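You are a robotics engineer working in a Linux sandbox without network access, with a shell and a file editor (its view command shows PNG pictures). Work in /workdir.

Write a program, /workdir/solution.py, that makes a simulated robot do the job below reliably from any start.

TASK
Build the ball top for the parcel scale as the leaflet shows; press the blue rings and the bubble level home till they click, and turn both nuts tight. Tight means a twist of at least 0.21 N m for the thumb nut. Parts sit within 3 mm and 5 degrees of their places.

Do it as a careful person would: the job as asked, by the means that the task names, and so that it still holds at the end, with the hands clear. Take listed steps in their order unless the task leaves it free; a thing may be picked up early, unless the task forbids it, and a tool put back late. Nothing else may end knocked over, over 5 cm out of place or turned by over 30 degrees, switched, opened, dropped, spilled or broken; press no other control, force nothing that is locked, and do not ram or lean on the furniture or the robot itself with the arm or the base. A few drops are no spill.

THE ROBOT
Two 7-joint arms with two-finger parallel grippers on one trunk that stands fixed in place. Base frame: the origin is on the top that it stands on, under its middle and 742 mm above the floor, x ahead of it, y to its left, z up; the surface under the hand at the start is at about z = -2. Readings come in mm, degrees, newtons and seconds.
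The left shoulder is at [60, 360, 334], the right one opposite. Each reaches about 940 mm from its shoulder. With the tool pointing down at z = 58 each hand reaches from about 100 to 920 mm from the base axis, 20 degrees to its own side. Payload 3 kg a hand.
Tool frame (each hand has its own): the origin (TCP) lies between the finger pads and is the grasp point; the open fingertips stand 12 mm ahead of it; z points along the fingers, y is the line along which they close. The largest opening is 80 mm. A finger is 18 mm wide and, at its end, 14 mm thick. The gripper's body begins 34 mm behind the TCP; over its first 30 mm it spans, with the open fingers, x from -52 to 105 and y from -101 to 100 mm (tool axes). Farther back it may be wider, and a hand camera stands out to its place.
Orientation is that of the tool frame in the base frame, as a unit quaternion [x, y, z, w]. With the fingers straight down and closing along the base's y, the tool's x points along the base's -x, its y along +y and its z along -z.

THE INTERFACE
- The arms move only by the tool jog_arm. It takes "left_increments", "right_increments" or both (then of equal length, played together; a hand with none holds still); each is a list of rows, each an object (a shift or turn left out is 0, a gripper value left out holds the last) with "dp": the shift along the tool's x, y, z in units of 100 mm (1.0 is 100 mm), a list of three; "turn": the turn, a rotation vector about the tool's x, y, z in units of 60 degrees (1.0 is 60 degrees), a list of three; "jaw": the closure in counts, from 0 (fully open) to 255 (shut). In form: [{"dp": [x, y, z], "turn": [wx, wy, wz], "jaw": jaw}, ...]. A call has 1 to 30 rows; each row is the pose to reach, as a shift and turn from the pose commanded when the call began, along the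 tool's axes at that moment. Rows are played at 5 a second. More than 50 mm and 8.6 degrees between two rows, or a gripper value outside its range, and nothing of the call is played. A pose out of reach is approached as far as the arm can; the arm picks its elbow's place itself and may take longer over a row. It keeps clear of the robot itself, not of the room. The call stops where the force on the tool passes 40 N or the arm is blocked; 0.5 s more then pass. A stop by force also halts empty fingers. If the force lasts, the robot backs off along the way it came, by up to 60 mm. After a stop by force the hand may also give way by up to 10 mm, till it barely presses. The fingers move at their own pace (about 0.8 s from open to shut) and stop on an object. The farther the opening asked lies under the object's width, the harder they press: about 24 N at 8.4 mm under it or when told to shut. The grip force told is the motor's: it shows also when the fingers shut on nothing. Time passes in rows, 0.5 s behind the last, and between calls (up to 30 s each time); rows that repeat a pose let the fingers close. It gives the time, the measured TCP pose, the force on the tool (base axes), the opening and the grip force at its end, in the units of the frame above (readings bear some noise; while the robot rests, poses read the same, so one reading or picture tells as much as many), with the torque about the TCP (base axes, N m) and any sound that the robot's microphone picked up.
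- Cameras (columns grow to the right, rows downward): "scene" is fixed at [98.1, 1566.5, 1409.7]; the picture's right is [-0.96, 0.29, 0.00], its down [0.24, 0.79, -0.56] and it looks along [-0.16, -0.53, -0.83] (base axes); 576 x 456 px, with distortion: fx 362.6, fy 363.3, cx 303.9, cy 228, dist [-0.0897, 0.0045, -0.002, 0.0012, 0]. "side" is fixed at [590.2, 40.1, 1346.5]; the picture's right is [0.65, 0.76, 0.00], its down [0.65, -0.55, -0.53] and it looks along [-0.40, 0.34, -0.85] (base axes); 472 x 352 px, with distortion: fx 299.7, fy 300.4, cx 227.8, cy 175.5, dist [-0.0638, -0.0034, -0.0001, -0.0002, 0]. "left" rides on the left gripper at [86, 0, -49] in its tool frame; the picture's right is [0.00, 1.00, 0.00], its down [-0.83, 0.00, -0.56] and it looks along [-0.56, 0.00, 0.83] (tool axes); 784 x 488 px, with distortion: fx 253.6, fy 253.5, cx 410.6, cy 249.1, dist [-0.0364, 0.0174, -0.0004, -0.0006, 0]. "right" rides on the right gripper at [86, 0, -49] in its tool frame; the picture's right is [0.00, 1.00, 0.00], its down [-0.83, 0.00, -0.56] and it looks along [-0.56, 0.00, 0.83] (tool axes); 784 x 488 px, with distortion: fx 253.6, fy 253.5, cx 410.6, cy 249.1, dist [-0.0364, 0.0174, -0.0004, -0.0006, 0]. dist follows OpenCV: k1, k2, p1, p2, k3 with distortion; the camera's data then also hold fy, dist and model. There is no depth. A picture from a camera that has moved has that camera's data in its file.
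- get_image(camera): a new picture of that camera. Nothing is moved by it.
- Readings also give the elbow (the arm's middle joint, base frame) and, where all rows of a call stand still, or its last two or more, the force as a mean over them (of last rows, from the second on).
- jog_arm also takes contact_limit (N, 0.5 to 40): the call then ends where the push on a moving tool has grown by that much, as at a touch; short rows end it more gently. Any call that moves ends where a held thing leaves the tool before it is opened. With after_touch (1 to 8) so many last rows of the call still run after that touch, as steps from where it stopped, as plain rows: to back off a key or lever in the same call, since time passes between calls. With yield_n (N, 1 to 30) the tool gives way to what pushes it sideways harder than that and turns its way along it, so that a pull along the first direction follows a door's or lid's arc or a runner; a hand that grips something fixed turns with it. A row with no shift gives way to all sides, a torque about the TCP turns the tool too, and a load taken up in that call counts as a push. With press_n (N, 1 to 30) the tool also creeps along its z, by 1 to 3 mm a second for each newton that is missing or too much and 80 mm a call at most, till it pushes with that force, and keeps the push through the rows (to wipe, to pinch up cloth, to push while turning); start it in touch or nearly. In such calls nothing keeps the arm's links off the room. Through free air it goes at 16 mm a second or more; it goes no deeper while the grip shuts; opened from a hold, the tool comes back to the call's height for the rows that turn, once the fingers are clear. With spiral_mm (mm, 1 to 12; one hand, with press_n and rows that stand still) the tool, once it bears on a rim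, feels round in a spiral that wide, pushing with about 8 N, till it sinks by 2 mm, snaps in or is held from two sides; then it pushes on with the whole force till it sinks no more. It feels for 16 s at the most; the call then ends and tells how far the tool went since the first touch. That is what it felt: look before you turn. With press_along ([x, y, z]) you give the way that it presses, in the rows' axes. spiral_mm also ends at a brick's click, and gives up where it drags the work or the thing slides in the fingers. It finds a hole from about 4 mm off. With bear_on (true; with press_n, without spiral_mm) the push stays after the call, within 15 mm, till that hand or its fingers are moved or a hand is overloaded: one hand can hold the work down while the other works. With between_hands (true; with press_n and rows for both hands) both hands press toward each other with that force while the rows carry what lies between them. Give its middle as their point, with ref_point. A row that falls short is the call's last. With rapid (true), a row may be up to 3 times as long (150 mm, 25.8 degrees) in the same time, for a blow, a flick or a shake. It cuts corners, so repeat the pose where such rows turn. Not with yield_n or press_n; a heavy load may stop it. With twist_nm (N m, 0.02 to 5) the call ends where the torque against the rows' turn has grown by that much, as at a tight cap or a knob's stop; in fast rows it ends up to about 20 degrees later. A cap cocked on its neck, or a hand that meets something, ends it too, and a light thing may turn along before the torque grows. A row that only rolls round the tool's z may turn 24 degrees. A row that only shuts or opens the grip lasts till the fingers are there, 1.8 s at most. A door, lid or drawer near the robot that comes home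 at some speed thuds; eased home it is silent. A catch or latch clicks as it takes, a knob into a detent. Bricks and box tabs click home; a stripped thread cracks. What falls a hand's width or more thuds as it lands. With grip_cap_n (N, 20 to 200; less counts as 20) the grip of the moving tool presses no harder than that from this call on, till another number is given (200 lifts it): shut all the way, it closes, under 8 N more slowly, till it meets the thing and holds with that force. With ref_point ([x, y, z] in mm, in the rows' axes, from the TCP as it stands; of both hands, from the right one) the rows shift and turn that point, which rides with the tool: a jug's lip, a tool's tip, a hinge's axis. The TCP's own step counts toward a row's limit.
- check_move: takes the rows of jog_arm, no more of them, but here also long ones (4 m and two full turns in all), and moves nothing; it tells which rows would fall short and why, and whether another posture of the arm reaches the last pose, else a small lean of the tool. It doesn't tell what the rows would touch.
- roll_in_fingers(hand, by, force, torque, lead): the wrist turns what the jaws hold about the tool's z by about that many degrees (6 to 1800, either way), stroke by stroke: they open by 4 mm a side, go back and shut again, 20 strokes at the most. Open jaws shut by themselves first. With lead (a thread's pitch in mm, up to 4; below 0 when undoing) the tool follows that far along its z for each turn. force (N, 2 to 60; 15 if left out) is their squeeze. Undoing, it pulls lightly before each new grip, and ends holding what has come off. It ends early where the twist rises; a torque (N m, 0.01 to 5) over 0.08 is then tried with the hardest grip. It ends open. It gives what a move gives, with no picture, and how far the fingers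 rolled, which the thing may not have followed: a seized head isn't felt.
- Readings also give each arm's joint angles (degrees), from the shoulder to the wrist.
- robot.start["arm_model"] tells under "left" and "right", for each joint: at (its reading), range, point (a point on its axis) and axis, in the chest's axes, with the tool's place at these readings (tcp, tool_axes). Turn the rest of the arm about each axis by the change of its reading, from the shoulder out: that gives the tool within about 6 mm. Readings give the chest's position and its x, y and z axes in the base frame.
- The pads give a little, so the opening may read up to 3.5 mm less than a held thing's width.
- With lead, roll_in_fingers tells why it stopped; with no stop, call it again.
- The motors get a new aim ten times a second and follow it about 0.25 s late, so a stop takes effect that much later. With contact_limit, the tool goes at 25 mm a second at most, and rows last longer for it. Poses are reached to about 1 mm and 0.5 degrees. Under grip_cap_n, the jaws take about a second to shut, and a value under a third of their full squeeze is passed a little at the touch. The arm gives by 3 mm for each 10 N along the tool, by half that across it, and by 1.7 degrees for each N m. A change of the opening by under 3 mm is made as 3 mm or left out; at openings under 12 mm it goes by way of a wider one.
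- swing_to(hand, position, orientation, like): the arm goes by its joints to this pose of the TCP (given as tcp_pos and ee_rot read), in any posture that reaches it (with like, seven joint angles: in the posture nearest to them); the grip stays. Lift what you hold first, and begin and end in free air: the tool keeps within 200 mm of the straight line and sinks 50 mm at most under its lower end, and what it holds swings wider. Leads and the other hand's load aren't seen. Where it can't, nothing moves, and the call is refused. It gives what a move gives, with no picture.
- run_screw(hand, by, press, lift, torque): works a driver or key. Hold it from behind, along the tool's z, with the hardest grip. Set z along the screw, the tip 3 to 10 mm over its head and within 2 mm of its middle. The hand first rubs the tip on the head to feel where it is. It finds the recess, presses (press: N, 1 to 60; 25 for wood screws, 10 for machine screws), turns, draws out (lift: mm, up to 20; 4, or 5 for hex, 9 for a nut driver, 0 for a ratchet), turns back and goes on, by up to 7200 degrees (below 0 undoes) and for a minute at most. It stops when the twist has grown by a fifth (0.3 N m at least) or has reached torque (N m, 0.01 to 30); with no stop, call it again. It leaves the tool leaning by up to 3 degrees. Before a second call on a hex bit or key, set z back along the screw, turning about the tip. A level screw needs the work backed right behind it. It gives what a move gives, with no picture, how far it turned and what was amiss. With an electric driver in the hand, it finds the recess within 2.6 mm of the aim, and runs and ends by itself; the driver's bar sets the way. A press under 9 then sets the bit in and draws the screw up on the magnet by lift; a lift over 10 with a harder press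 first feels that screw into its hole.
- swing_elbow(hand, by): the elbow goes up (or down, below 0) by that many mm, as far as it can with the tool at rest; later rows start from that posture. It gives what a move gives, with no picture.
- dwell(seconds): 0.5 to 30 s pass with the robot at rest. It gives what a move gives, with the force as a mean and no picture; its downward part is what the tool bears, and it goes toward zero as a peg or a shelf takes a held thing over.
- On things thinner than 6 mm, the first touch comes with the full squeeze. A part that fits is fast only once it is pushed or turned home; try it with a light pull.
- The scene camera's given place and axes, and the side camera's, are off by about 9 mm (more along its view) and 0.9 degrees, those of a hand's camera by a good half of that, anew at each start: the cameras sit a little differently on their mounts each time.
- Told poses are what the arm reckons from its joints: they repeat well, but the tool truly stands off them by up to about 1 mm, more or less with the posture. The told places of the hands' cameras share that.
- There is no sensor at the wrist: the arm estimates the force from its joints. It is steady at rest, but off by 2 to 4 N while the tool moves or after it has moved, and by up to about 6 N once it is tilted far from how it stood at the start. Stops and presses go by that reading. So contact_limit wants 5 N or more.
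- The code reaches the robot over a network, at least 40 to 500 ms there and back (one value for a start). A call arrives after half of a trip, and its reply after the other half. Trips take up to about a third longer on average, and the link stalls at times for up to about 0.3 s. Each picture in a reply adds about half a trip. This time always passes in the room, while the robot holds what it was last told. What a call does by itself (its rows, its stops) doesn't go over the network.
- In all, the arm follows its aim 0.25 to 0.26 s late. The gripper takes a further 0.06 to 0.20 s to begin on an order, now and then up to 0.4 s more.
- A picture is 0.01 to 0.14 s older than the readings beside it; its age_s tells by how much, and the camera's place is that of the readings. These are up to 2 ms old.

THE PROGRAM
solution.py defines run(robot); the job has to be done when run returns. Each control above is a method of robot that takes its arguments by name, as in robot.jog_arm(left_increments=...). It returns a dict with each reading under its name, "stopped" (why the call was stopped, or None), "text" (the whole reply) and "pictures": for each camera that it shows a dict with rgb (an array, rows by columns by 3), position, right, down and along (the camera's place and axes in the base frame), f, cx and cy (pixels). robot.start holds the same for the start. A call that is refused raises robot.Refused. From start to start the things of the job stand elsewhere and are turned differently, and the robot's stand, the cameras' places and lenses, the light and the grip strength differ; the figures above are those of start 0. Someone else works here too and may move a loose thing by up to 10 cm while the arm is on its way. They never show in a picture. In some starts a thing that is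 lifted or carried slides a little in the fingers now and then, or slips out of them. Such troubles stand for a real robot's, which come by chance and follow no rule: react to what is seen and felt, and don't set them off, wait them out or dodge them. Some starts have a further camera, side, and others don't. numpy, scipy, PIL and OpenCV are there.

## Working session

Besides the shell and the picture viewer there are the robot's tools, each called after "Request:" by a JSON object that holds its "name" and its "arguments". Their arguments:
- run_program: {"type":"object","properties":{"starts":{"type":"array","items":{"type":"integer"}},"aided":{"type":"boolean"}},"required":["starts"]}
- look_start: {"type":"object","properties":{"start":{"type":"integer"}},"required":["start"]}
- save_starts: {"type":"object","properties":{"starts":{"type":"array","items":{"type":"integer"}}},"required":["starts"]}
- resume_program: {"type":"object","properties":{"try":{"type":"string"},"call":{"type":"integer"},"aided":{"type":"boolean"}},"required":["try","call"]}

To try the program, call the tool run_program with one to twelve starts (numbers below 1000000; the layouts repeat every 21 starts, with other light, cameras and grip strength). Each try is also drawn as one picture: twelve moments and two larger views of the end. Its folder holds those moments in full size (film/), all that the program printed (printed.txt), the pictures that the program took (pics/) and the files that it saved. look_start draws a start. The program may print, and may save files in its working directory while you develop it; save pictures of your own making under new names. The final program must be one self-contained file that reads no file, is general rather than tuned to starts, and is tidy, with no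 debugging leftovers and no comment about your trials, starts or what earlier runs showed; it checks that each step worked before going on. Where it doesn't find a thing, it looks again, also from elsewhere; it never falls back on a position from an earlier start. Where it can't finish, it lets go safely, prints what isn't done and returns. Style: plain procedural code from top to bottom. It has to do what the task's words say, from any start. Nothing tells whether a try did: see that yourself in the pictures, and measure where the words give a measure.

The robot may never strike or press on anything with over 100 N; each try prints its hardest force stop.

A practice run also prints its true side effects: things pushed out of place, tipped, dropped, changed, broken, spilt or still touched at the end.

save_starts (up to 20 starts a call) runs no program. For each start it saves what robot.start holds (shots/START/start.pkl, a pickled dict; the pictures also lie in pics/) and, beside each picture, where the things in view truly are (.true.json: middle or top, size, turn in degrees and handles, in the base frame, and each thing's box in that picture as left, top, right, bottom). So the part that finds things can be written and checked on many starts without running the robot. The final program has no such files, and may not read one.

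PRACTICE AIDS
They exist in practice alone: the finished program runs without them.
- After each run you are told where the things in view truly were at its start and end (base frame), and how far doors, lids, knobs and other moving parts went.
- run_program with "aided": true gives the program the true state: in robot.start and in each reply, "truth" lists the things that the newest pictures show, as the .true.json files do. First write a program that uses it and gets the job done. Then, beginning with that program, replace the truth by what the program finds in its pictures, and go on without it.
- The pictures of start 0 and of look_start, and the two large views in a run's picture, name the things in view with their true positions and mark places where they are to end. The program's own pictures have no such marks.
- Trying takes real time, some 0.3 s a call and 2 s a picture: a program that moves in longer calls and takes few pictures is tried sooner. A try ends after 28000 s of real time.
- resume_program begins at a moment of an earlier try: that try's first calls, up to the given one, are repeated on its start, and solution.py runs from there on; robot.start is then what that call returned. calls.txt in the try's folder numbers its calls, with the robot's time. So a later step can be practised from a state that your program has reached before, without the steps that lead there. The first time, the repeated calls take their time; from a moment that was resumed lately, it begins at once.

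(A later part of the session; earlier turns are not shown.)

View /workdir/v/a.png

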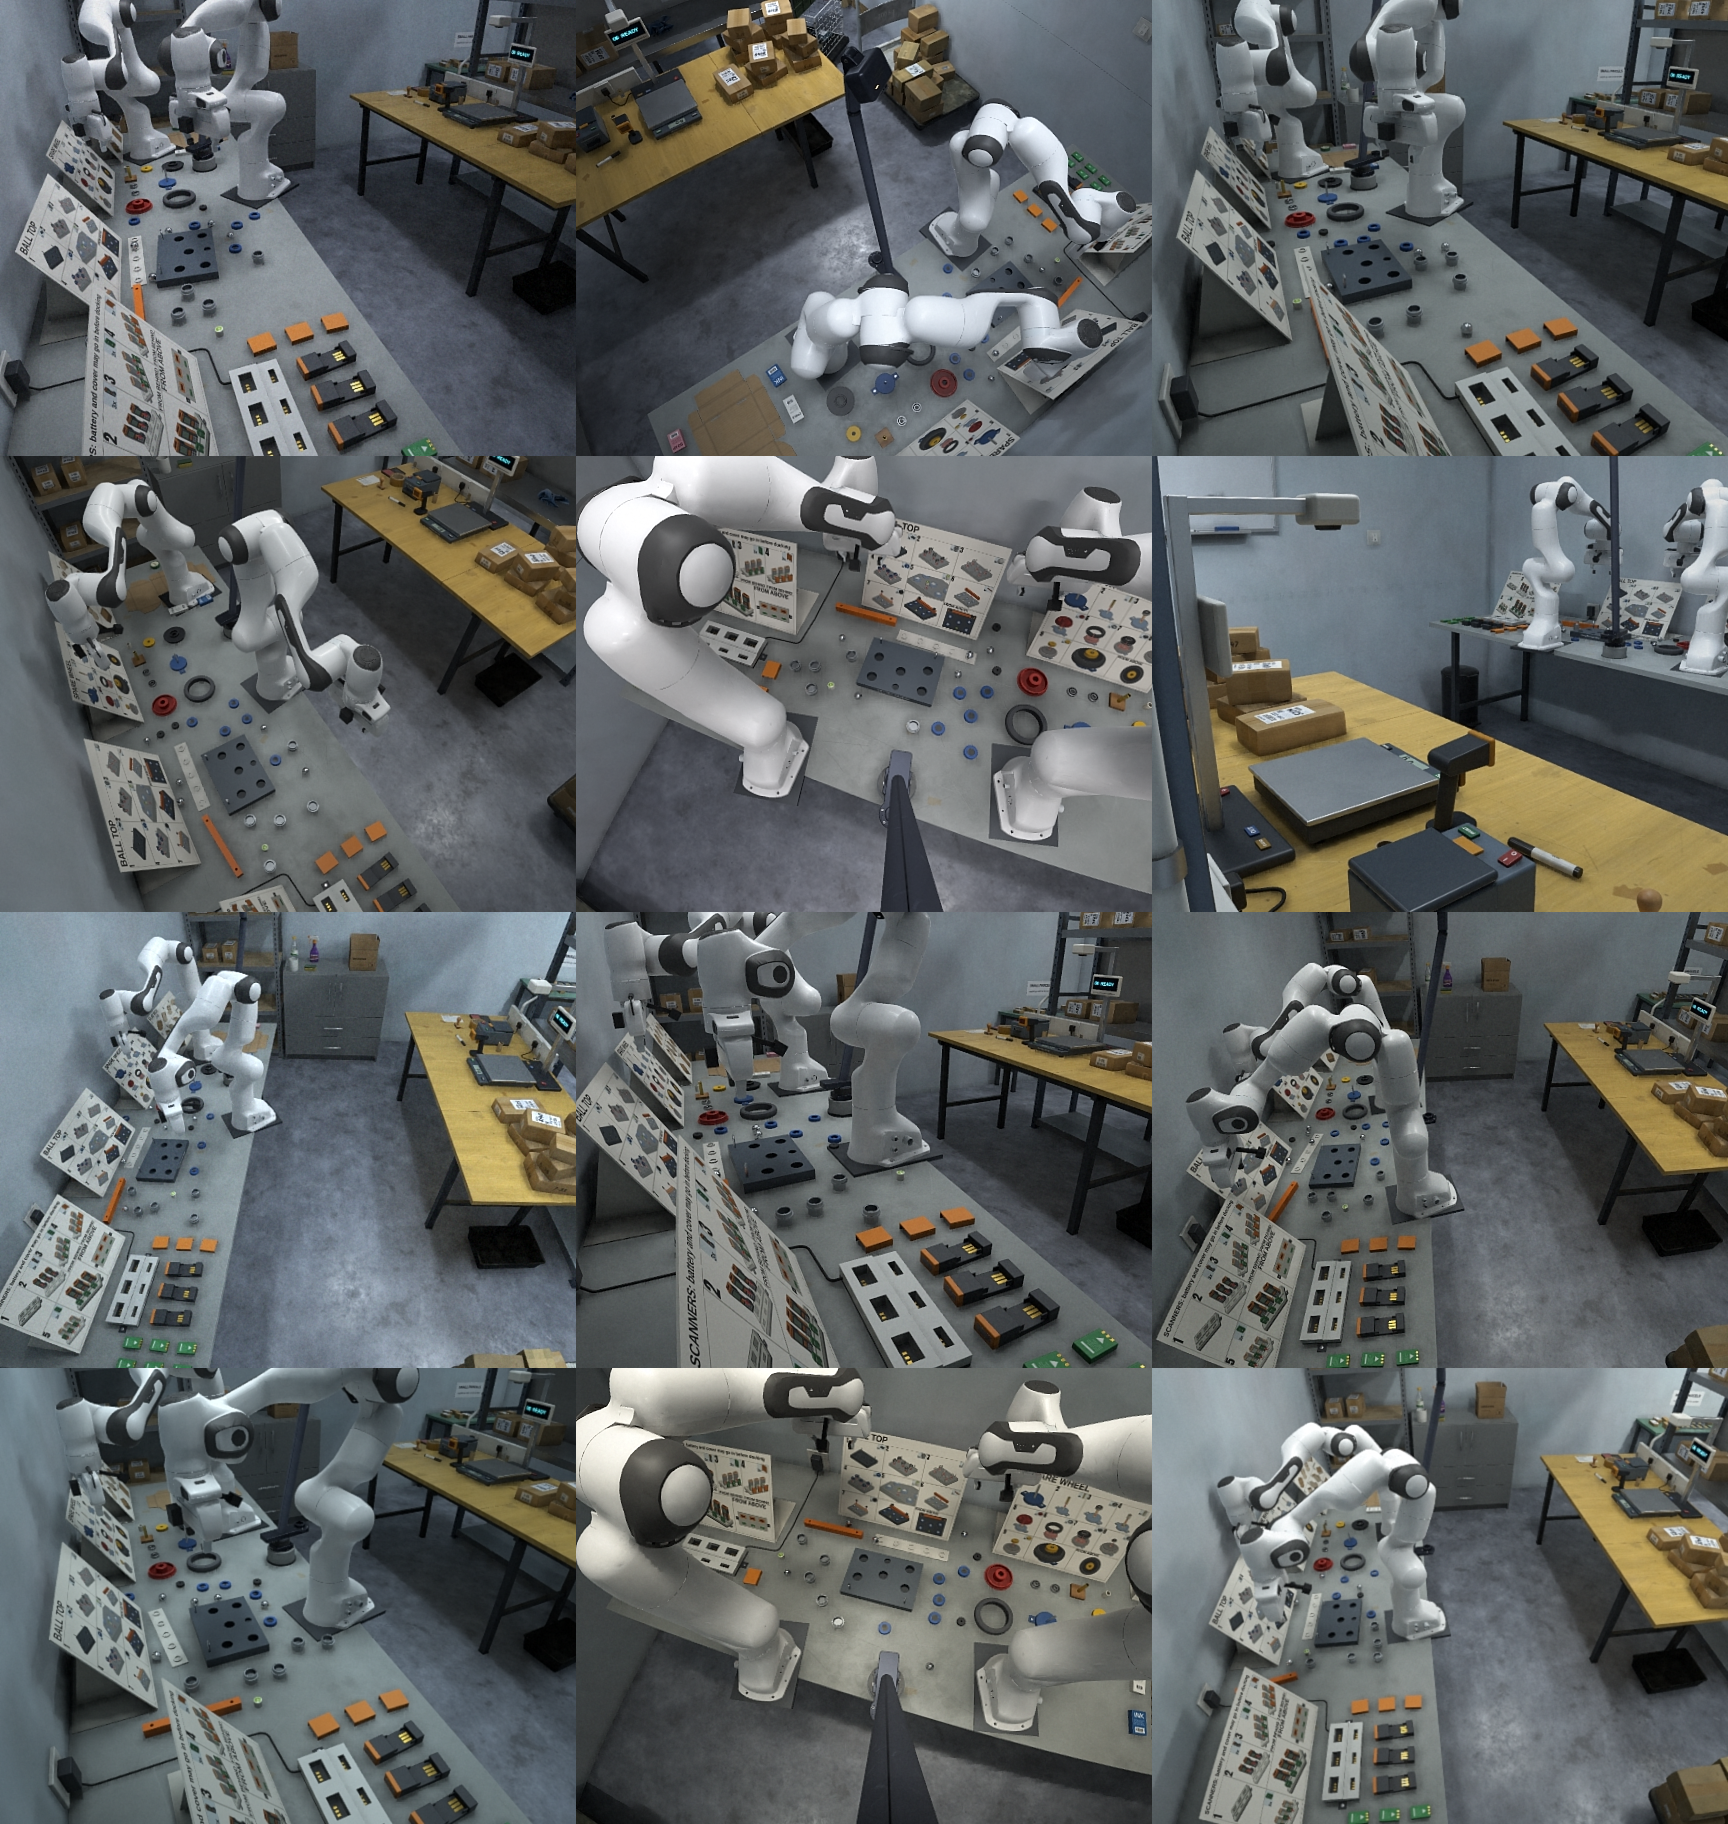

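```bash
cd /workdir; cat > tr.py <<'E'
import json, glob
def truth(i):
    out={}
    for f in glob.glob(f'shots/{i}/pics/*.true.json'):
        for x in json.load(open(f))['things']:
            out[(x['name'],tuple(x['centre']))]=x
    return list(out.values())
if __name__=='__main__':
    from collections import Counter
    for i in range(23):
        t=truth(i)
        print(i, dict(Counter(x['name'] for x in t)), [(x['name'],x['tilt'],x['size']) for x in t if x['tilt'] and x['name']!='steel ball'])
    print(set((x['name'],tuple(x['size'])) for i in range(23) for x in truth(i)))
    print(set(k for i in range(23) for x in truth(i) for k in x))
E
python3 tr.py; python3 -c "import matplotlib; print(matplotlib.__version__)"; python3 -c "import torch"; python3 -c "import sklearn"; python3 -c "import numba";  python3 -c "import mujoco"; which gcc g++ cc
```

```text
0 {'ball top platter': 1, 'ball cup': 5, 'steel ball': 5, 'stop bar': 1, 'retaining ring': 4} []
1 {'ball top platter': 1, 'ball cup': 5, 'steel ball': 5, 'stop bar': 1, 'retaining ring': 4} []
2 {'ball top platter': 1, 'ball cup': 5, 'steel ball': 5, 'stop bar': 1, 'retaining ring': 4} []
3 {'ball top platter': 1, 'ball cup': 5, 'steel ball': 5, 'stop bar': 1, 'retaining ring': 4} []
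4 {'ball top platter': 1, 'ball cup': 5, 'steel ball': 4, 'stop bar': 1, 'retaining ring': 5} []
5 {'ball top platter': 1, 'ball cup': 5, 'steel ball': 5, 'stop bar': 1, 'retaining ring': 4} []
6 {'ball top platter': 1, 'ball cup': 5, 'steel ball': 5, 'stop bar': 1, 'retaining ring': 4} []
7 {'ball top platter': 1, 'ball cup': 5, 'steel ball': 5, 'stop bar': 1, 'retaining ring': 4} []
8 {'ball top platter': 1, 'ball cup': 5, 'steel ball': 5, 'stop bar': 1, 'retaining ring': 4} []
9 {'ball top platter': 1, 'ball cup': 5, 'steel ball': 5, 'stop bar': 1, 'retaining ring': 4} []
10 {'ball top platter': 1, 'ball cup': 5, 'steel ball': 5, 'stop bar': 1, 'retaining ring': 4} []
11 {'ball top platter': 1, 'ball cup': 5, 'steel ball': 5, 'stop bar': 1, 'retaining ring': 4} []
12 {'ball top platter': 1, 'ball cup': 5, 'steel ball': 5, 'stop bar': 1, 'retaining ring': 4} []
13 {'ball top platter': 1, 'ball cup': 5, 'steel ball': 5, 'stop bar': 1, 'retaining ring': 4} []
14 {'ball top platter': 1, 'steel ball': 4, 'ball cup': 4, 'stop bar': 1, 'retaining ring': 3, 'bubble level': 1, 'thumb nut': 1, 'ball top leaflet': 1} []
15 {'ball top platter': 1, 'ball cup': 5, 'steel ball': 5, 'stop bar': 1, 'retaining ring': 4} []
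16 {'ball top platter': 1, 'ball cup': 5, 'steel ball': 5, 'stop bar': 1, 'retaining ring': 4} []
17 {'ball top platter': 1, 'ball cup': 5, 'steel ball': 1, 'stop bar': 1, 'retaining ring': 5, 'bubble level': 1, 'thumb nut': 2} []
18 {'ball top platter': 1, 'ball cup': 5, 'steel ball': 5, 'stop bar': 1, 'retaining ring': 4} []
19 {'ball top platter': 1, 'ball cup': 5, 'steel ball': 5, 'stop bar': 1, 'retaining ring': 4} []
20 {'ball top platter': 1, 'ball cup': 5, 'steel ball': 4, 'stop bar': 1, 'retaining ring': 4, 'bubble level': 1} []
21 {'ball top platter': 1, 'ball cup': 5, 'steel ball': 5, 'stop bar': 1, 'retaining ring': 4} []
22 {'ball top platter': 1, 'ball cup': 5, 'steel ball': 5, 'stop bar': 1, 'retaining ring': 4} []
{('ball top platter', (240.0, 170.0, 67.0)), ('thumb nut', (29.0, 29.0, 16.0)), ('stop bar', (220.0, 20.0, 26.0)), ('bubble level', (20.0, 20.0, 20.0)), ('ball top leaflet', (420.0, 193.0, 265.0)), ('ball cup', (38.0, 38.0, 32.0)), ('steel ball', (25.0, 25.0, 25.0)), ('retaining ring', (40.0, 40.0, 12.0))}
{'centre', 'tilt', 'name', 'foot_top_z', 'yaw', 'size', 'box'}Traceback (most recent call last):
  File "<string>", line 1, in <module>
    import matplotlib; print(matplotlib.__version__)
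    ^^^^^^^^^^^^^^^^^
ModuleNotFoundError: No module named 'matplotlib'
Traceback (most recent call last):
  File "<string>", line 1, in <module>
    import torch
ModuleNotFoundError: No module named 'torch'
Traceback (most recent call last):
  File "<string>", line 1, in <module>
    import sklearn
ModuleNotFoundError: No module named 'sklearn'
Traceback (most recent call last):
  File "<string>", line 1, in <module>
    import numba
ModuleNotFoundError: No module named 'numba'
which: no gcc in (/usr/local/sbin:/usr/local/bin:/usr/sbin:/usr/bin:/sbin:/bin)
which: no g++ in (/usr/local/sbin:/usr/local/bin:/usr/sbin:/usr/bin:/sbin:/bin)
which: no cc in (/usr/local/sbin:/usr/local/bin:/usr/sbin:/usr/bin:/sbin:/bin)
```

Request:
{"name": "look_start", "arguments": {"start": 7}}

```text
time: 0.0
left_tcp_pos: [486.5, 276.6, 271.7]
left_ee_rot: [0.0, 1.0, 0.0, 0.0]
left_wrist_force: [0.0, 0.0, 0.0]
left_moment: [0.0, 0.0, 0.0]
left_opening: 80.1
left_grasp_force: 0.1
left_joint angles: [4.8, -14.9, 6.2, 144.5, 2.1, 50.3, 9.5]
left_elbow: [56.9, 351.1, 660.0]
right_tcp_pos: [591.5, -237.7, 301.2]
right_ee_rot: [0.0, 1.0, 0.0, 0.0]
right_wrist_force: [0.0, 0.0, 0.0]
right_moment: [0.0, 0.0, 0.0]
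right_opening: 80.1
right_grasp_force: 0.1
right_joint angles: [8.0, 1.4, 5.0, 121.6, -0.1, 57.0, 13.0]
right_elbow: [148.0, -340.0, 648.0]
chest position: [0.2, 0.0, 333.9]
chest axes: [[1.0, 0.0, 0.0], [0.0, 1.0, 0.0], [0.0, 0.0, 1.0]]
head pan, tilt: [8.7, 65.4]
pictures: runs/003_start7/pics/000_scene.png, runs/003_start7/pics/000_right.png, runs/003_start7/pics/000_left.png, runs/003_start7/pics/000_side.png
```

View /workdir/runs/003_start7/pics/000_scene.png

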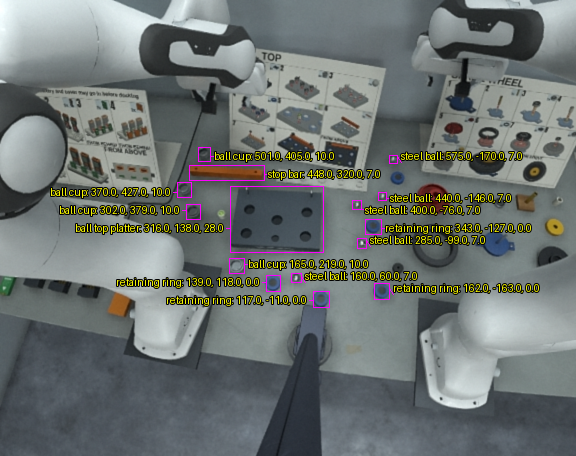

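```bash
cd /workdir; python3 -c "
import pickle, json, cv2, numpy as np
ims=[]
for i in range(21):
    s=pickle.load(open(f'shots/{i}/start.pkl','rb'))
    print(i,[k for k in s if 'head' in k], s.get('head pan, tilt'), s['pictures']['left']['dist'],s['pictures']['left']['cx'],s['pictures']['left']['cy'], s['left_joint angles'])
    ims.append(cv2.resize(s['pictures']['left']['rgb'][::-1,::-1],(588,366),interpolation=cv2.INTER_AREA))
cv2.imwrite('v/a.png', np.vstack([np.hstack(ims[i:i+3]) for i in range(0,12,3)])[:,:,::-1])
cv2.imwrite('v/b.png', np.vstack([np.hstack(ims[i:i+3]) for i in range(12,21,3)])[:,:,::-1])
"; grep -o '{"name": "ball top leaflet[^}]*}' shots/14/pics/*.json
```

```text
0 [] None [-0.0364  0.0174 -0.0004 -0.0006  0.    ] 410.6 249.1 [-86.8, -23.3, -1.9, 139.6, -0.9, 63.6, -88.1]
1 [] None [-0.0364  0.0174 -0.0004 -0.0006  0.    ] 410.6 249.1 [-24.1, -42.0, 3.4, 160.9, 2.4, 61.0, -22.8]
2 [] None [-0.0364  0.0174 -0.0004 -0.0006  0.    ] 410.6 249.1 [-35.6, -32.0, 2.8, 157.5, 2.0, 54.4, -34.4]
3 ['head pan, tilt'] [4.5, 65.1] [-0.0364  0.0174 -0.0004 -0.0006  0.    ] 410.6 249.1 [5.6, -19.6, 3.6, 144.0, 1.5, 55.6, 8.1]
4 [] None [-0.0364  0.0174 -0.0004 -0.0006  0.    ] 410.6 249.1 [-18.7, -24.0, -0.4, 145.4, -0.2, 58.7, -19.0]
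5 ['head pan, tilt'] [27.3, 62.5] [-0.0364  0.0174 -0.0004 -0.0006  0.    ] 410.6 249.1 [-29.5, -22.4, 0.2, 155.8, 0.1, 46.6, -29.4]
6 [] None [-0.0364  0.0174 -0.0004 -0.0006  0.    ] 410.6 249.1 [-69.1, -23.3, -2.3, 139.7, -1.1, 63.5, -70.8]
7 ['head pan, tilt'] [8.7, 65.4] [-0.0364  0.0174 -0.0004 -0.0006  0.    ] 410.6 249.1 [4.8, -14.9, 6.2, 144.5, 2.1, 50.3, 9.5]
8 ['head pan, tilt'] [7.9, 68.7] [-0.0364  0.0174 -0.0004 -0.0006  0.    ] 410.6 249.1 [14.3, 13.1, 5.2, 107.9, -1.4, 59.1, 20.1]
9 [] None [-0.0364  0.0174 -0.0004 -0.0006  0.    ] 410.6 249.1 [-24.8, -26.6, 1.1, 144.3, 0.5, 62.4, -24.0]
10 [] None [-0.0364  0.0174 -0.0004 -0.0006  0.    ] 410.6 249.1 [-27.7, -23.2, 1.1, 150.9, 0.6, 52.2, -27.0]
11 [] None [-0.0364  0.0174 -0.0004 -0.0006  0.    ] 410.6 249.1 [-29.2, -26.9, 0.6, 151.5, 0.3, 55.3, -28.9]
12 [] None [-0.0364  0.0174 -0.0004 -0.0006  0.    ] 410.6 249.1 [-85.6, -17.8, -3.2, 146.9, -1.2, 50.8, -87.8]
13 ['head pan, tilt'] [9.7, 65.5] [-0.0364  0.0174 -0.0004 -0.0006  0.    ] 410.6 249.1 [14.3, 0.5, 6.1, 129.4, -0.1, 50.1, 20.6]
14 [] None [-0.0364  0.0174 -0.0004 -0.0006  0.    ] 410.6 249.1 [6.3, -12.9, 2.7, 136.9, 0.7, 55.9, 8.5]
15 [] None [-0.0364  0.0174 -0.0004 -0.0006  0.    ] 410.6 249.1 [-31.3, -23.8, 2.0, 154.9, 1.0, 48.9, -30.2]
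16 [] None [-0.0364  0.0174 -0.0004 -0.0006  0.    ] 410.6 249.1 [-17.7, -28.7, 4.6, 159.5, 2.8, 49.1, -15.6]
17 [] None [-0.0364  0.0174 -0.0004 -0.0006  0.    ] 410.6 249.1 [1.4, 2.9, -0.3, 127.6, 0.0, 49.5, 1.2]
18 [] None [-0.0364  0.0174 -0.0004 -0.0006  0.    ] 410.6 249.1 [-0.4, -34.0, 0.8, 148.6, 0.5, 65.3, 0.1]
19 ['head pan, tilt'] [6.8, 66.1] [-0.0364  0.0174 -0.0004 -0.0006  0.    ] 410.6 249.1 [11.4, -4.2, 5.0, 122.2, 0.4, 62.0, 16.2]
20 [] None [-0.0364  0.0174 -0.0004 -0.0006  0.    ] 410.6 249.1 [-18.9, -21.1, 0.6, 143.6, 0.2, 57.4, -18.4]
shots/14/pics/000_left.true.json:{"name": "ball top leaflet", "centre": [621.0, 114.0, 132.0], "size": [420.0, 193.0, 265.0], "yaw": -105.0, "tilt": 0, "foot_top_z": [0.0, 265.0], "box": [-24, 112, 450, 456]}
shots/14/pics/000_right.true.json:{"name": "ball top leaflet", "centre": [621.0, 114.0, 132.0], "size": [420.0, 193.0, 265.0], "yaw": -105.0, "tilt": 0, "foot_top_z": [0.0, 265.0], "box": [398, 26, 846, 407]}
shots/14/pics/000_scene.true.json:{"name": "ball top leaflet", "centre": [621.0, 114.0, 132.0], "size": [420.0, 193.0, 265.0], "yaw": -105.0, "tilt": 0, "foot_top_z": [0.0, 265.0], "box": [442, 121, 531, 185]}
shots/14/pics/000_side.true.json:{"name": "ball top leaflet", "centre": [621.0, 114.0, 132.0], "size": [420.0, 193.0, 265.0], "yaw": -105.0, "tilt": 0, "foot_top_z": [0.0, 265.0], "box": [374, 123, 434, 171]}
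```

View /workdir/v/a.png

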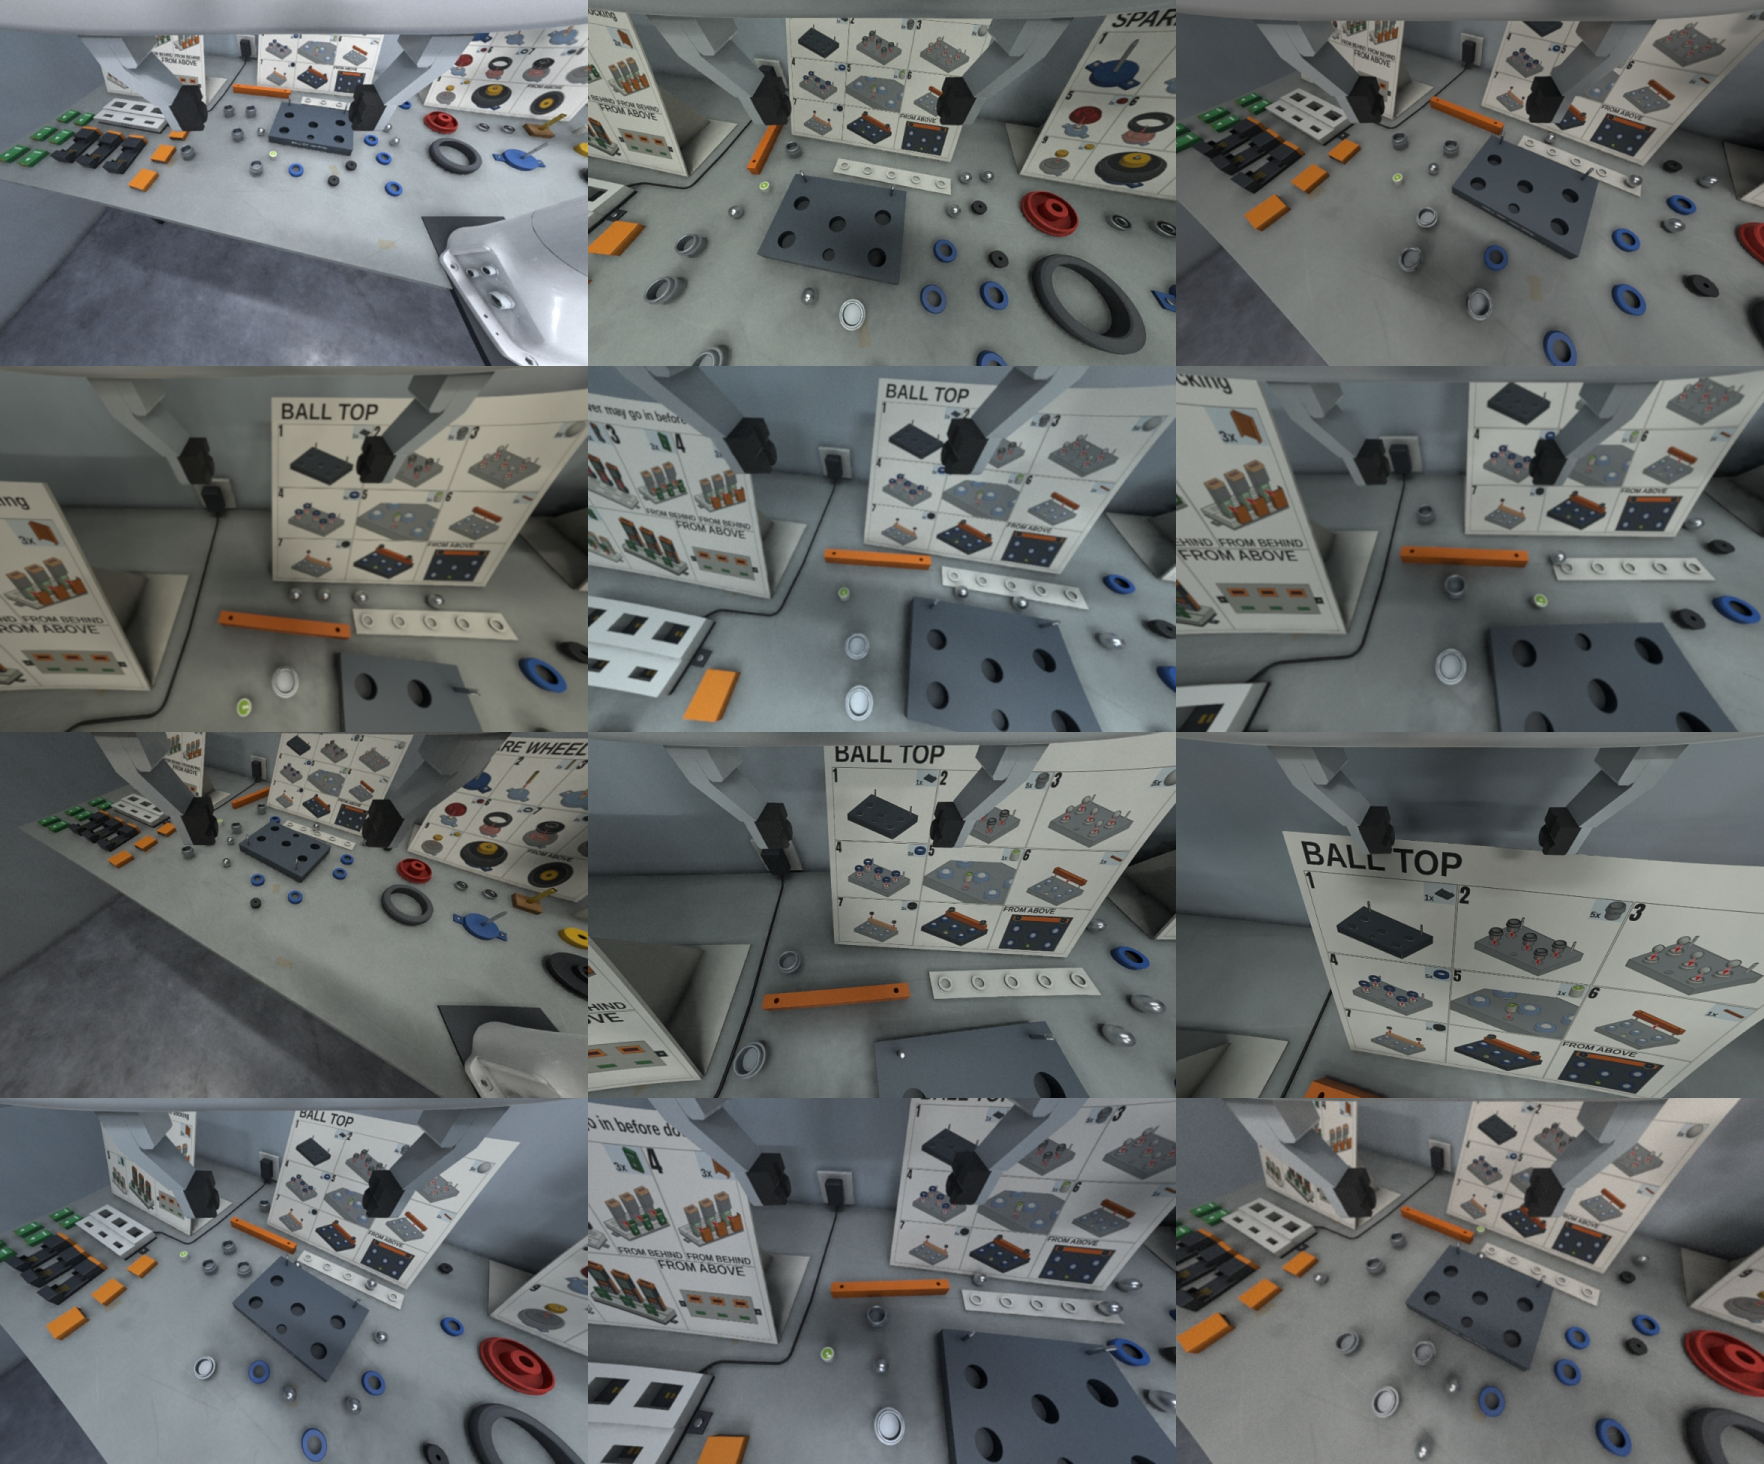

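```bash
cd /workdir; python3 -c "
import pickle, json, cv2, numpy as np
from tr import truth
s=pickle.load(open(f'shots/8/start.pkl','rb'))
cv2.imwrite('v/a.png', cv2.resize(s['pictures']['left']['rgb'][::-1,::-1][120:,130:],None,fx=2.6,fy=2.6,interpolation=cv2.INTER_CUBIC)[:,:,::-1])
ims=[]
for i in range(21):
    im=np.full((380,520,3),255,np.uint8)
    P=lambda x,y:(int((1200-y)/3),int((1080-x)/3))
    s=pickle.load(open(f'shots/{i}/start.pkl','rb'))
    for y in(360,-360):
        cv2.circle(im,P(60,y),30,(0,0,0),1); cv2.circle(im,P(60,y),int(800/3),(200,200,200),1)
    cv2.circle(im,P(0,0),10,(0,0,0),1)
    for h in('left','right'): cv2.drawMarker(im,P(*s[h+'_tcp_pos'][:2]),(255,0,255))
    for t in truth(i):
        c=t['centre'];n=t['name']
        col={'ball cup':(120,120,120),'steel ball':(0,0,255),'retaining ring':(255,0,0),'bubble level':(0,200,0),'thumb nut':(0,0,0)}.get(n)
        if col: cv2.circle(im,P(*c[:2]),int(t['size'][0]/6),col,-1)
        else:
            a=np.radians(t['yaw']);u=np.array([np.cos(a),np.sin(a)]);v=np.array([-u[1],u[0]])
            pts=[P(*(np.array(c[:2])+u*t['size'][0]/2*p+v*t['size'][1]/2*q)) for p,q in((1,1),(1,-1),(-1,-1),(-1,1))]
            cv2.polylines(im,[np.array(pts)],True,(0,100,255))
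            if 'platter' in n: cv2.line(im,pts[0],pts[3],(0,0,0),2)
    cv2.putText(im,str(i),(5,25),0,1,(0,0,0));cv2.rectangle(im,(0,0),(519,379),(0,0,0))
    ims.append(im)
ims+= [ims[0]*0]*3
cv2.imwrite('v/b.png', np.vstack([np.hstack(ims[i:i+4]) for i in range(0,24,4)]))
"
```

```text
(no output)
```

View /workdir/v/a.png

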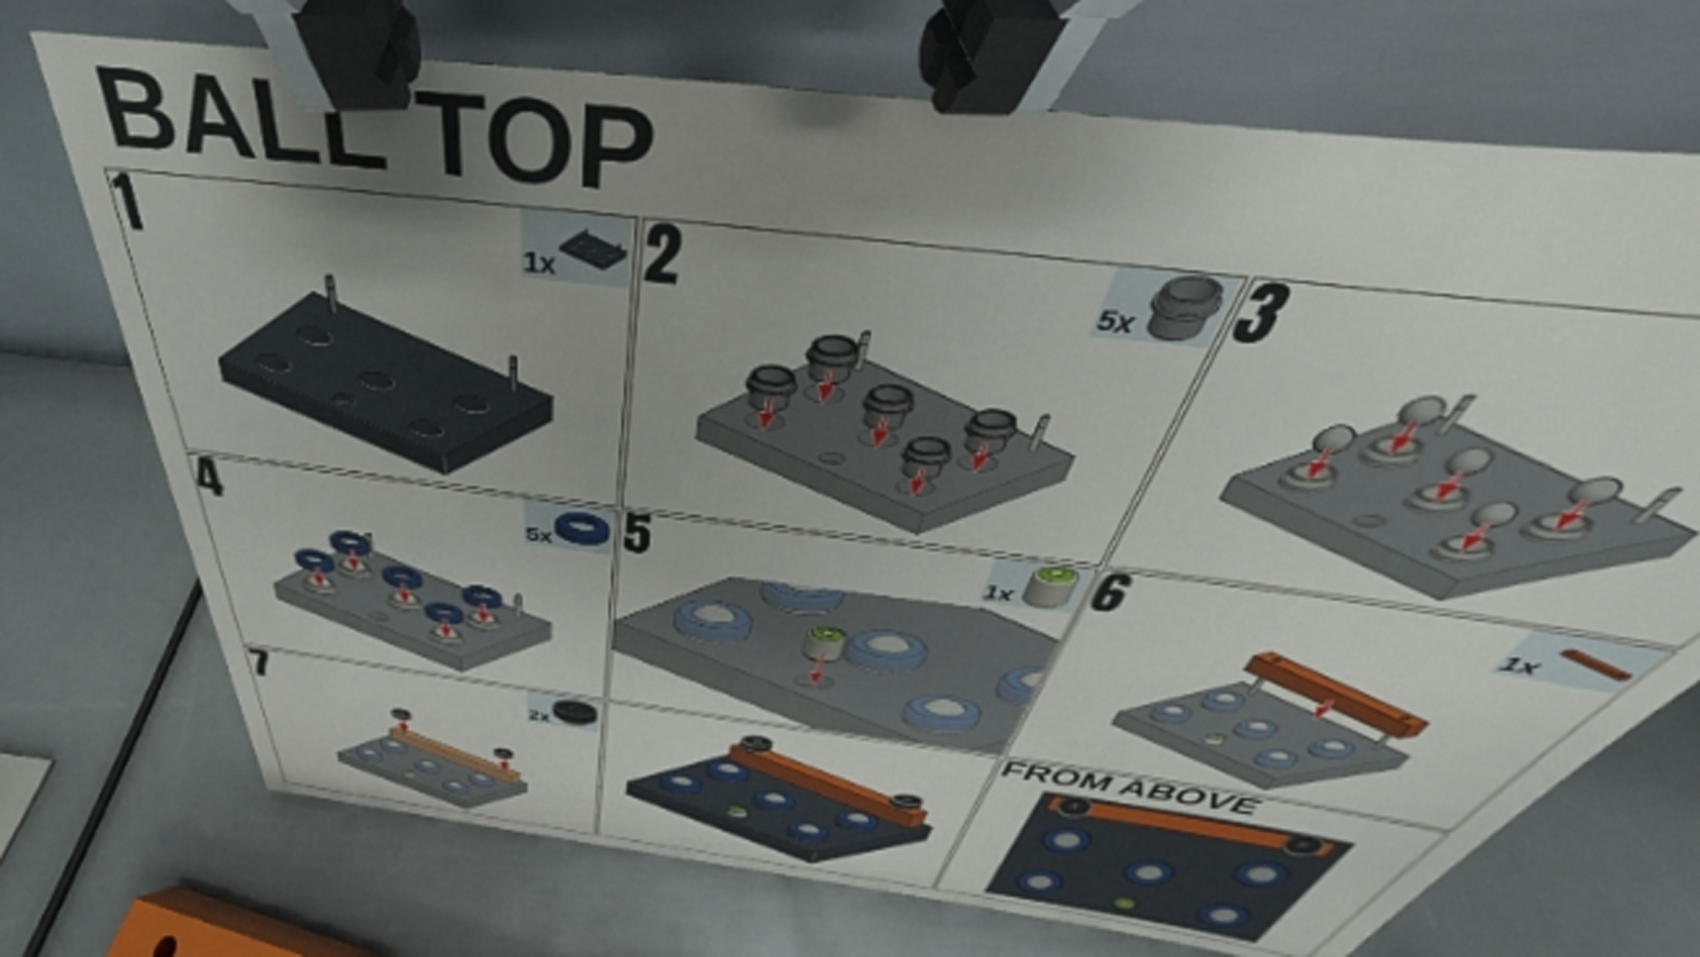

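View /workdir/v/b.png

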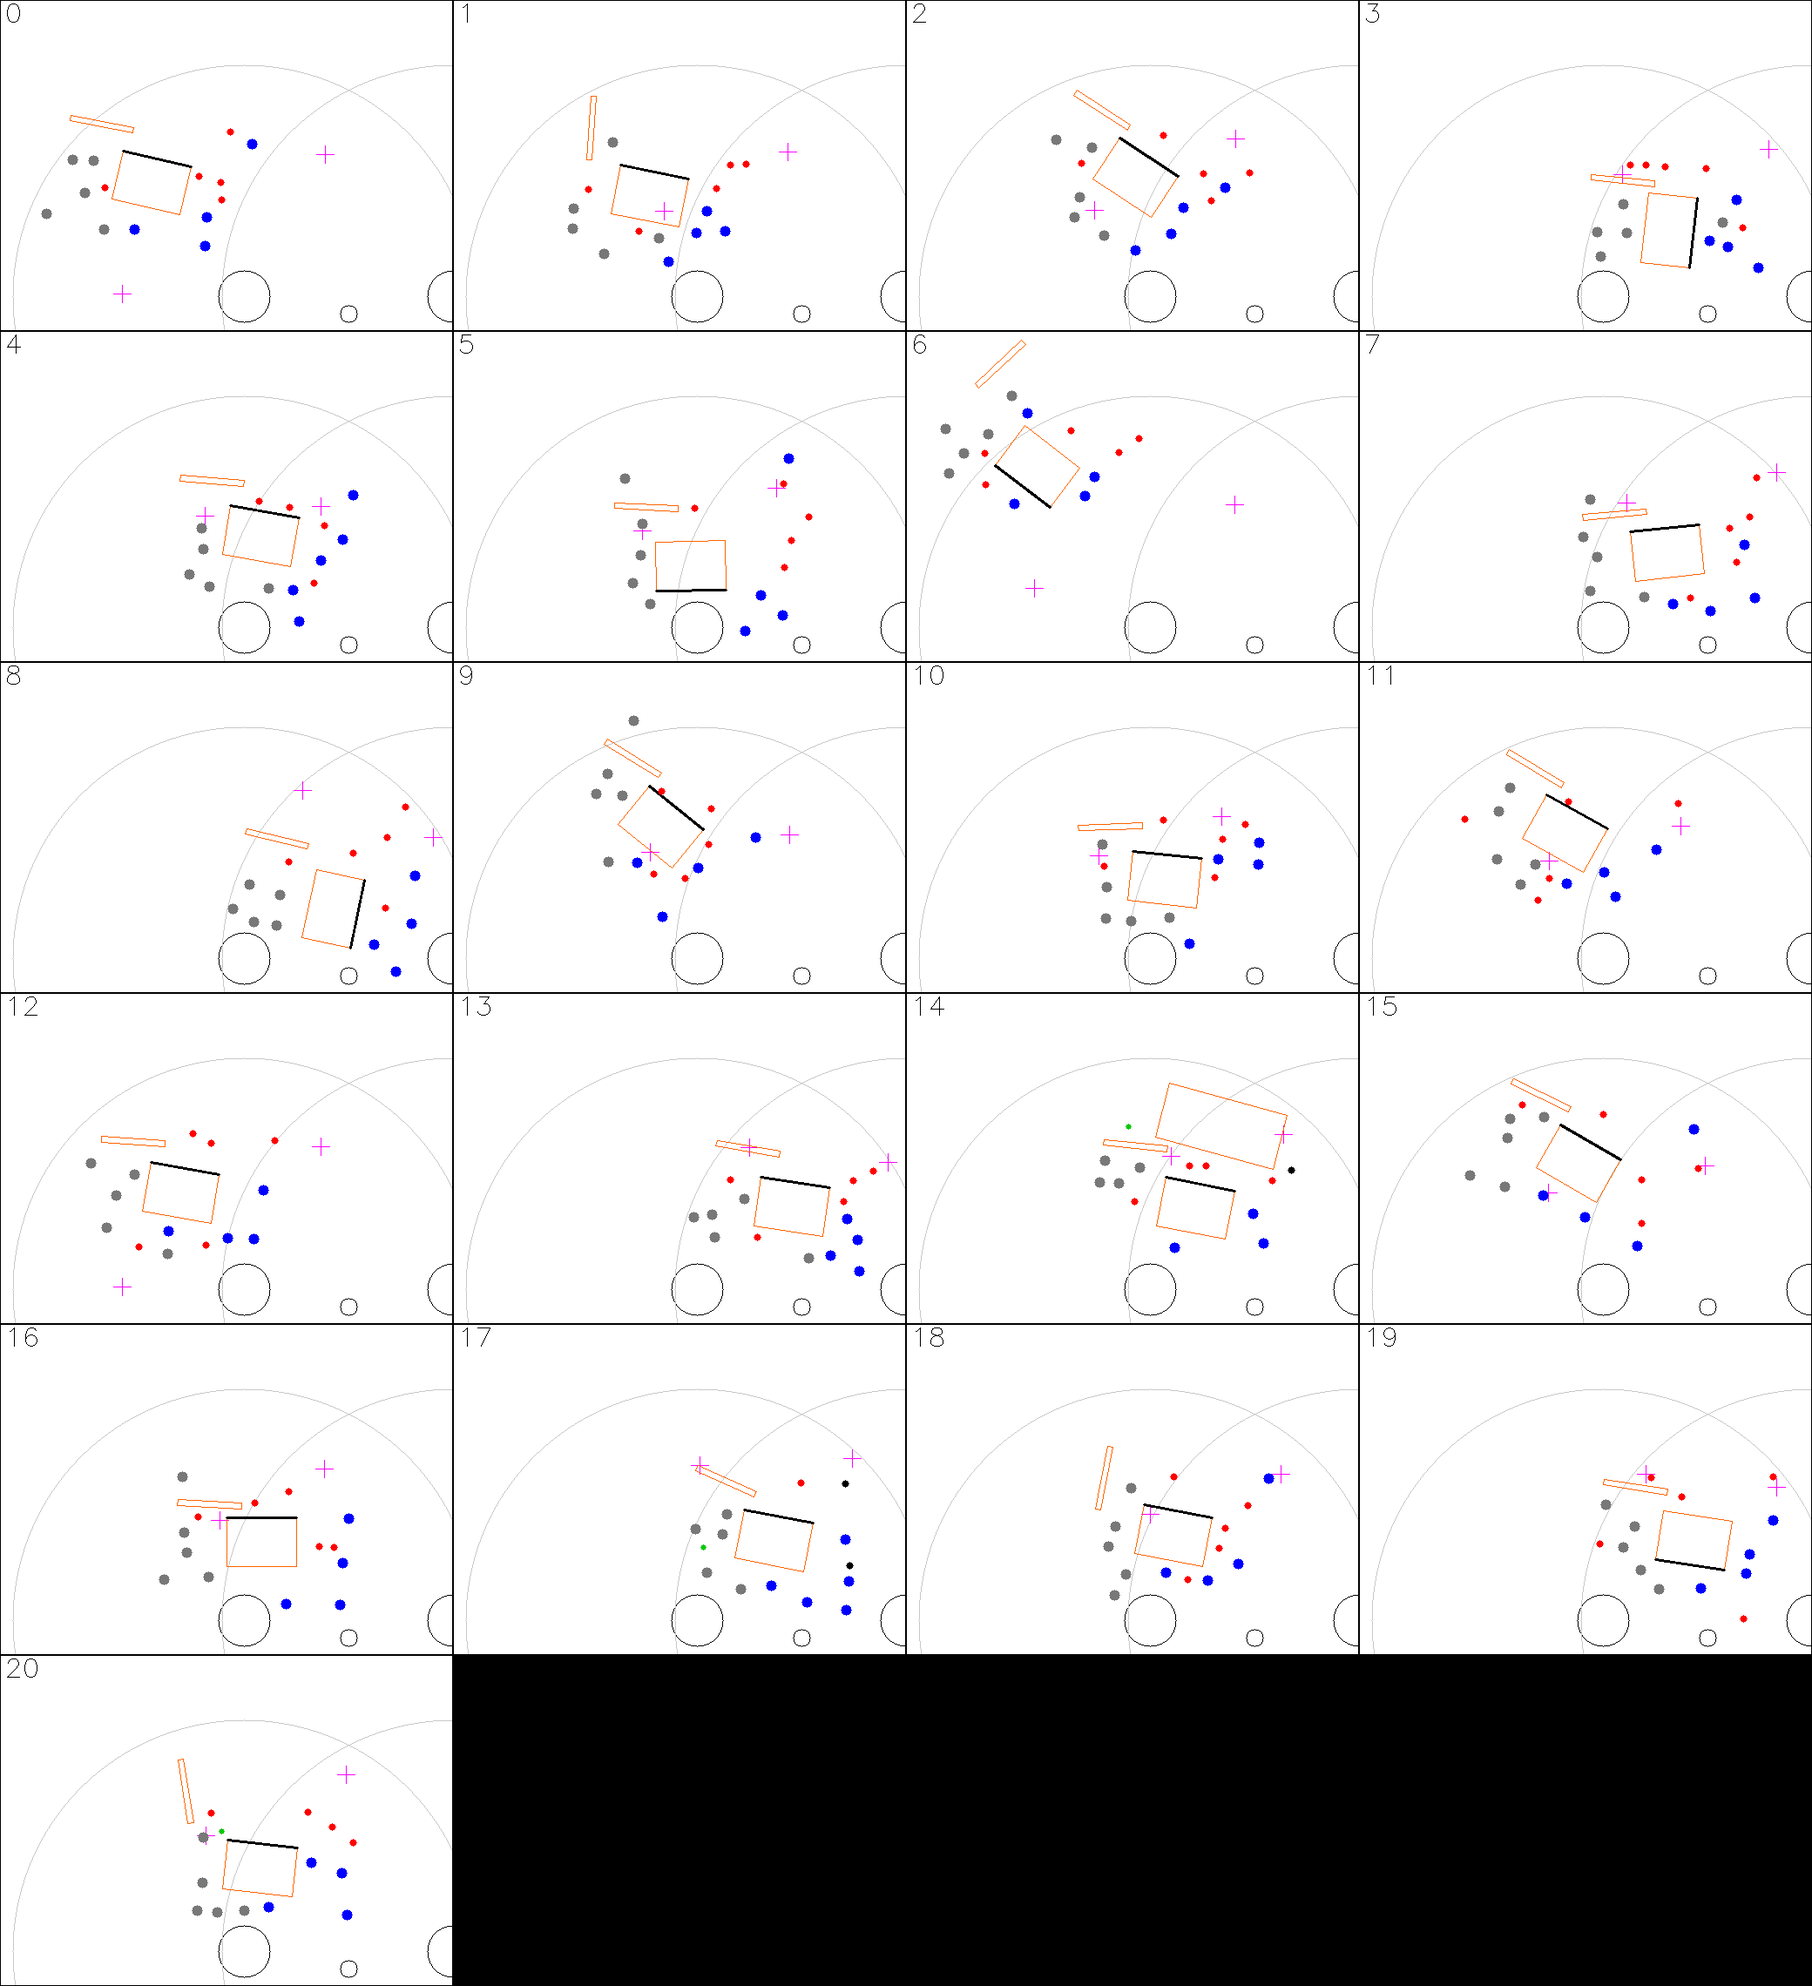

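Request:
{"name": "save_starts", "arguments": {"starts": [23,24,25,26,27,28,29,30,33,41,42,47,48,51,63,68,69,90,111,132]}}

```text
shots/23: start.pkl, pics/000_scene.true.json, pics/000_right.true.json, pics/000_left.true.json, pics/000_side.true.json
shots/24: start.pkl, pics/000_scene.true.json, pics/000_right.true.json, pics/000_left.true.json, pics/000_side.true.json
shots/25: start.pkl, pics/000_scene.true.json, pics/000_right.true.json, pics/000_left.true.json, pics/000_side.true.json
shots/26: start.pkl, pics/000_scene.true.json, pics/000_right.true.json, pics/000_left.true.json, pics/000_side.true.json
shots/27: start.pkl, pics/000_scene.true.json, pics/000_right.true.json, pics/000_left.true.json, pics/000_side.true.json
shots/28: start.pkl, pics/000_scene.true.json, pics/000_right.true.json, pics/000_left.true.json, pics/000_side.true.json
shots/29: start.pkl, pics/000_scene.true.json, pics/000_right.true.json, pics/000_left.true.json, pics/000_side.true.json
shots/30: start.pkl, pics/000_scene.true.json, pics/000_right.true.json, pics/000_left.true.json, pics/000_side.true.json
shots/33: start.pkl, pics/000_scene.true.json, pics/000_right.true.json, pics/000_left.true.json, pics/000_side.true.json
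shots/41: start.pkl, pics/000_scene.true.json, pics/000_right.true.json, pics/000_left.true.json, pics/000_side.true.json
shots/42: start.pkl, pics/000_scene.true.json, pics/000_right.true.json, pics/000_left.true.json, pics/000_side.true.json
shots/47: start.pkl, pics/000_scene.true.json, pics/000_right.true.json, pics/000_left.true.json, pics/000_side.true.json
shots/48: start.pkl, pics/000_scene.true.json, pics/000_right.true.json, pics/000_left.true.json, pics/000_side.true.json
shots/51: start.pkl, pics/000_scene.true.json, pics/000_right.true.json, pics/000_left.true.json, pics/000_side.true.json
shots/63: start.pkl, pics/000_scene.true.json, pics/000_right.true.json, pics/000_left.true.json, pics/000_side.true.json
shots/68: start.pkl, pics/000_scene.true.json, pics/000_right.true.json, pics/000_left.true.json, pics/000_side.true.json
shots/69: start.pkl, pics/000_scene.true.json, pics/000_right.true.json, pics/000_left.true.json, pics/000_side.true.json
shots/90: start.pkl, pics/000_scene.true.json, pics/000_right.true.json, pics/000_left.true.json, pics/000_side.true.json
shots/111: start.pkl, pics/000_scene.true.json, pics/000_right.true.json, pics/000_left.true.json, pics/000_side.true.json
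shots/132: start.pkl, pics/000_scene.true.json, pics/000_right.true.json, pics/000_left.true.json, pics/000_side.true.json
```

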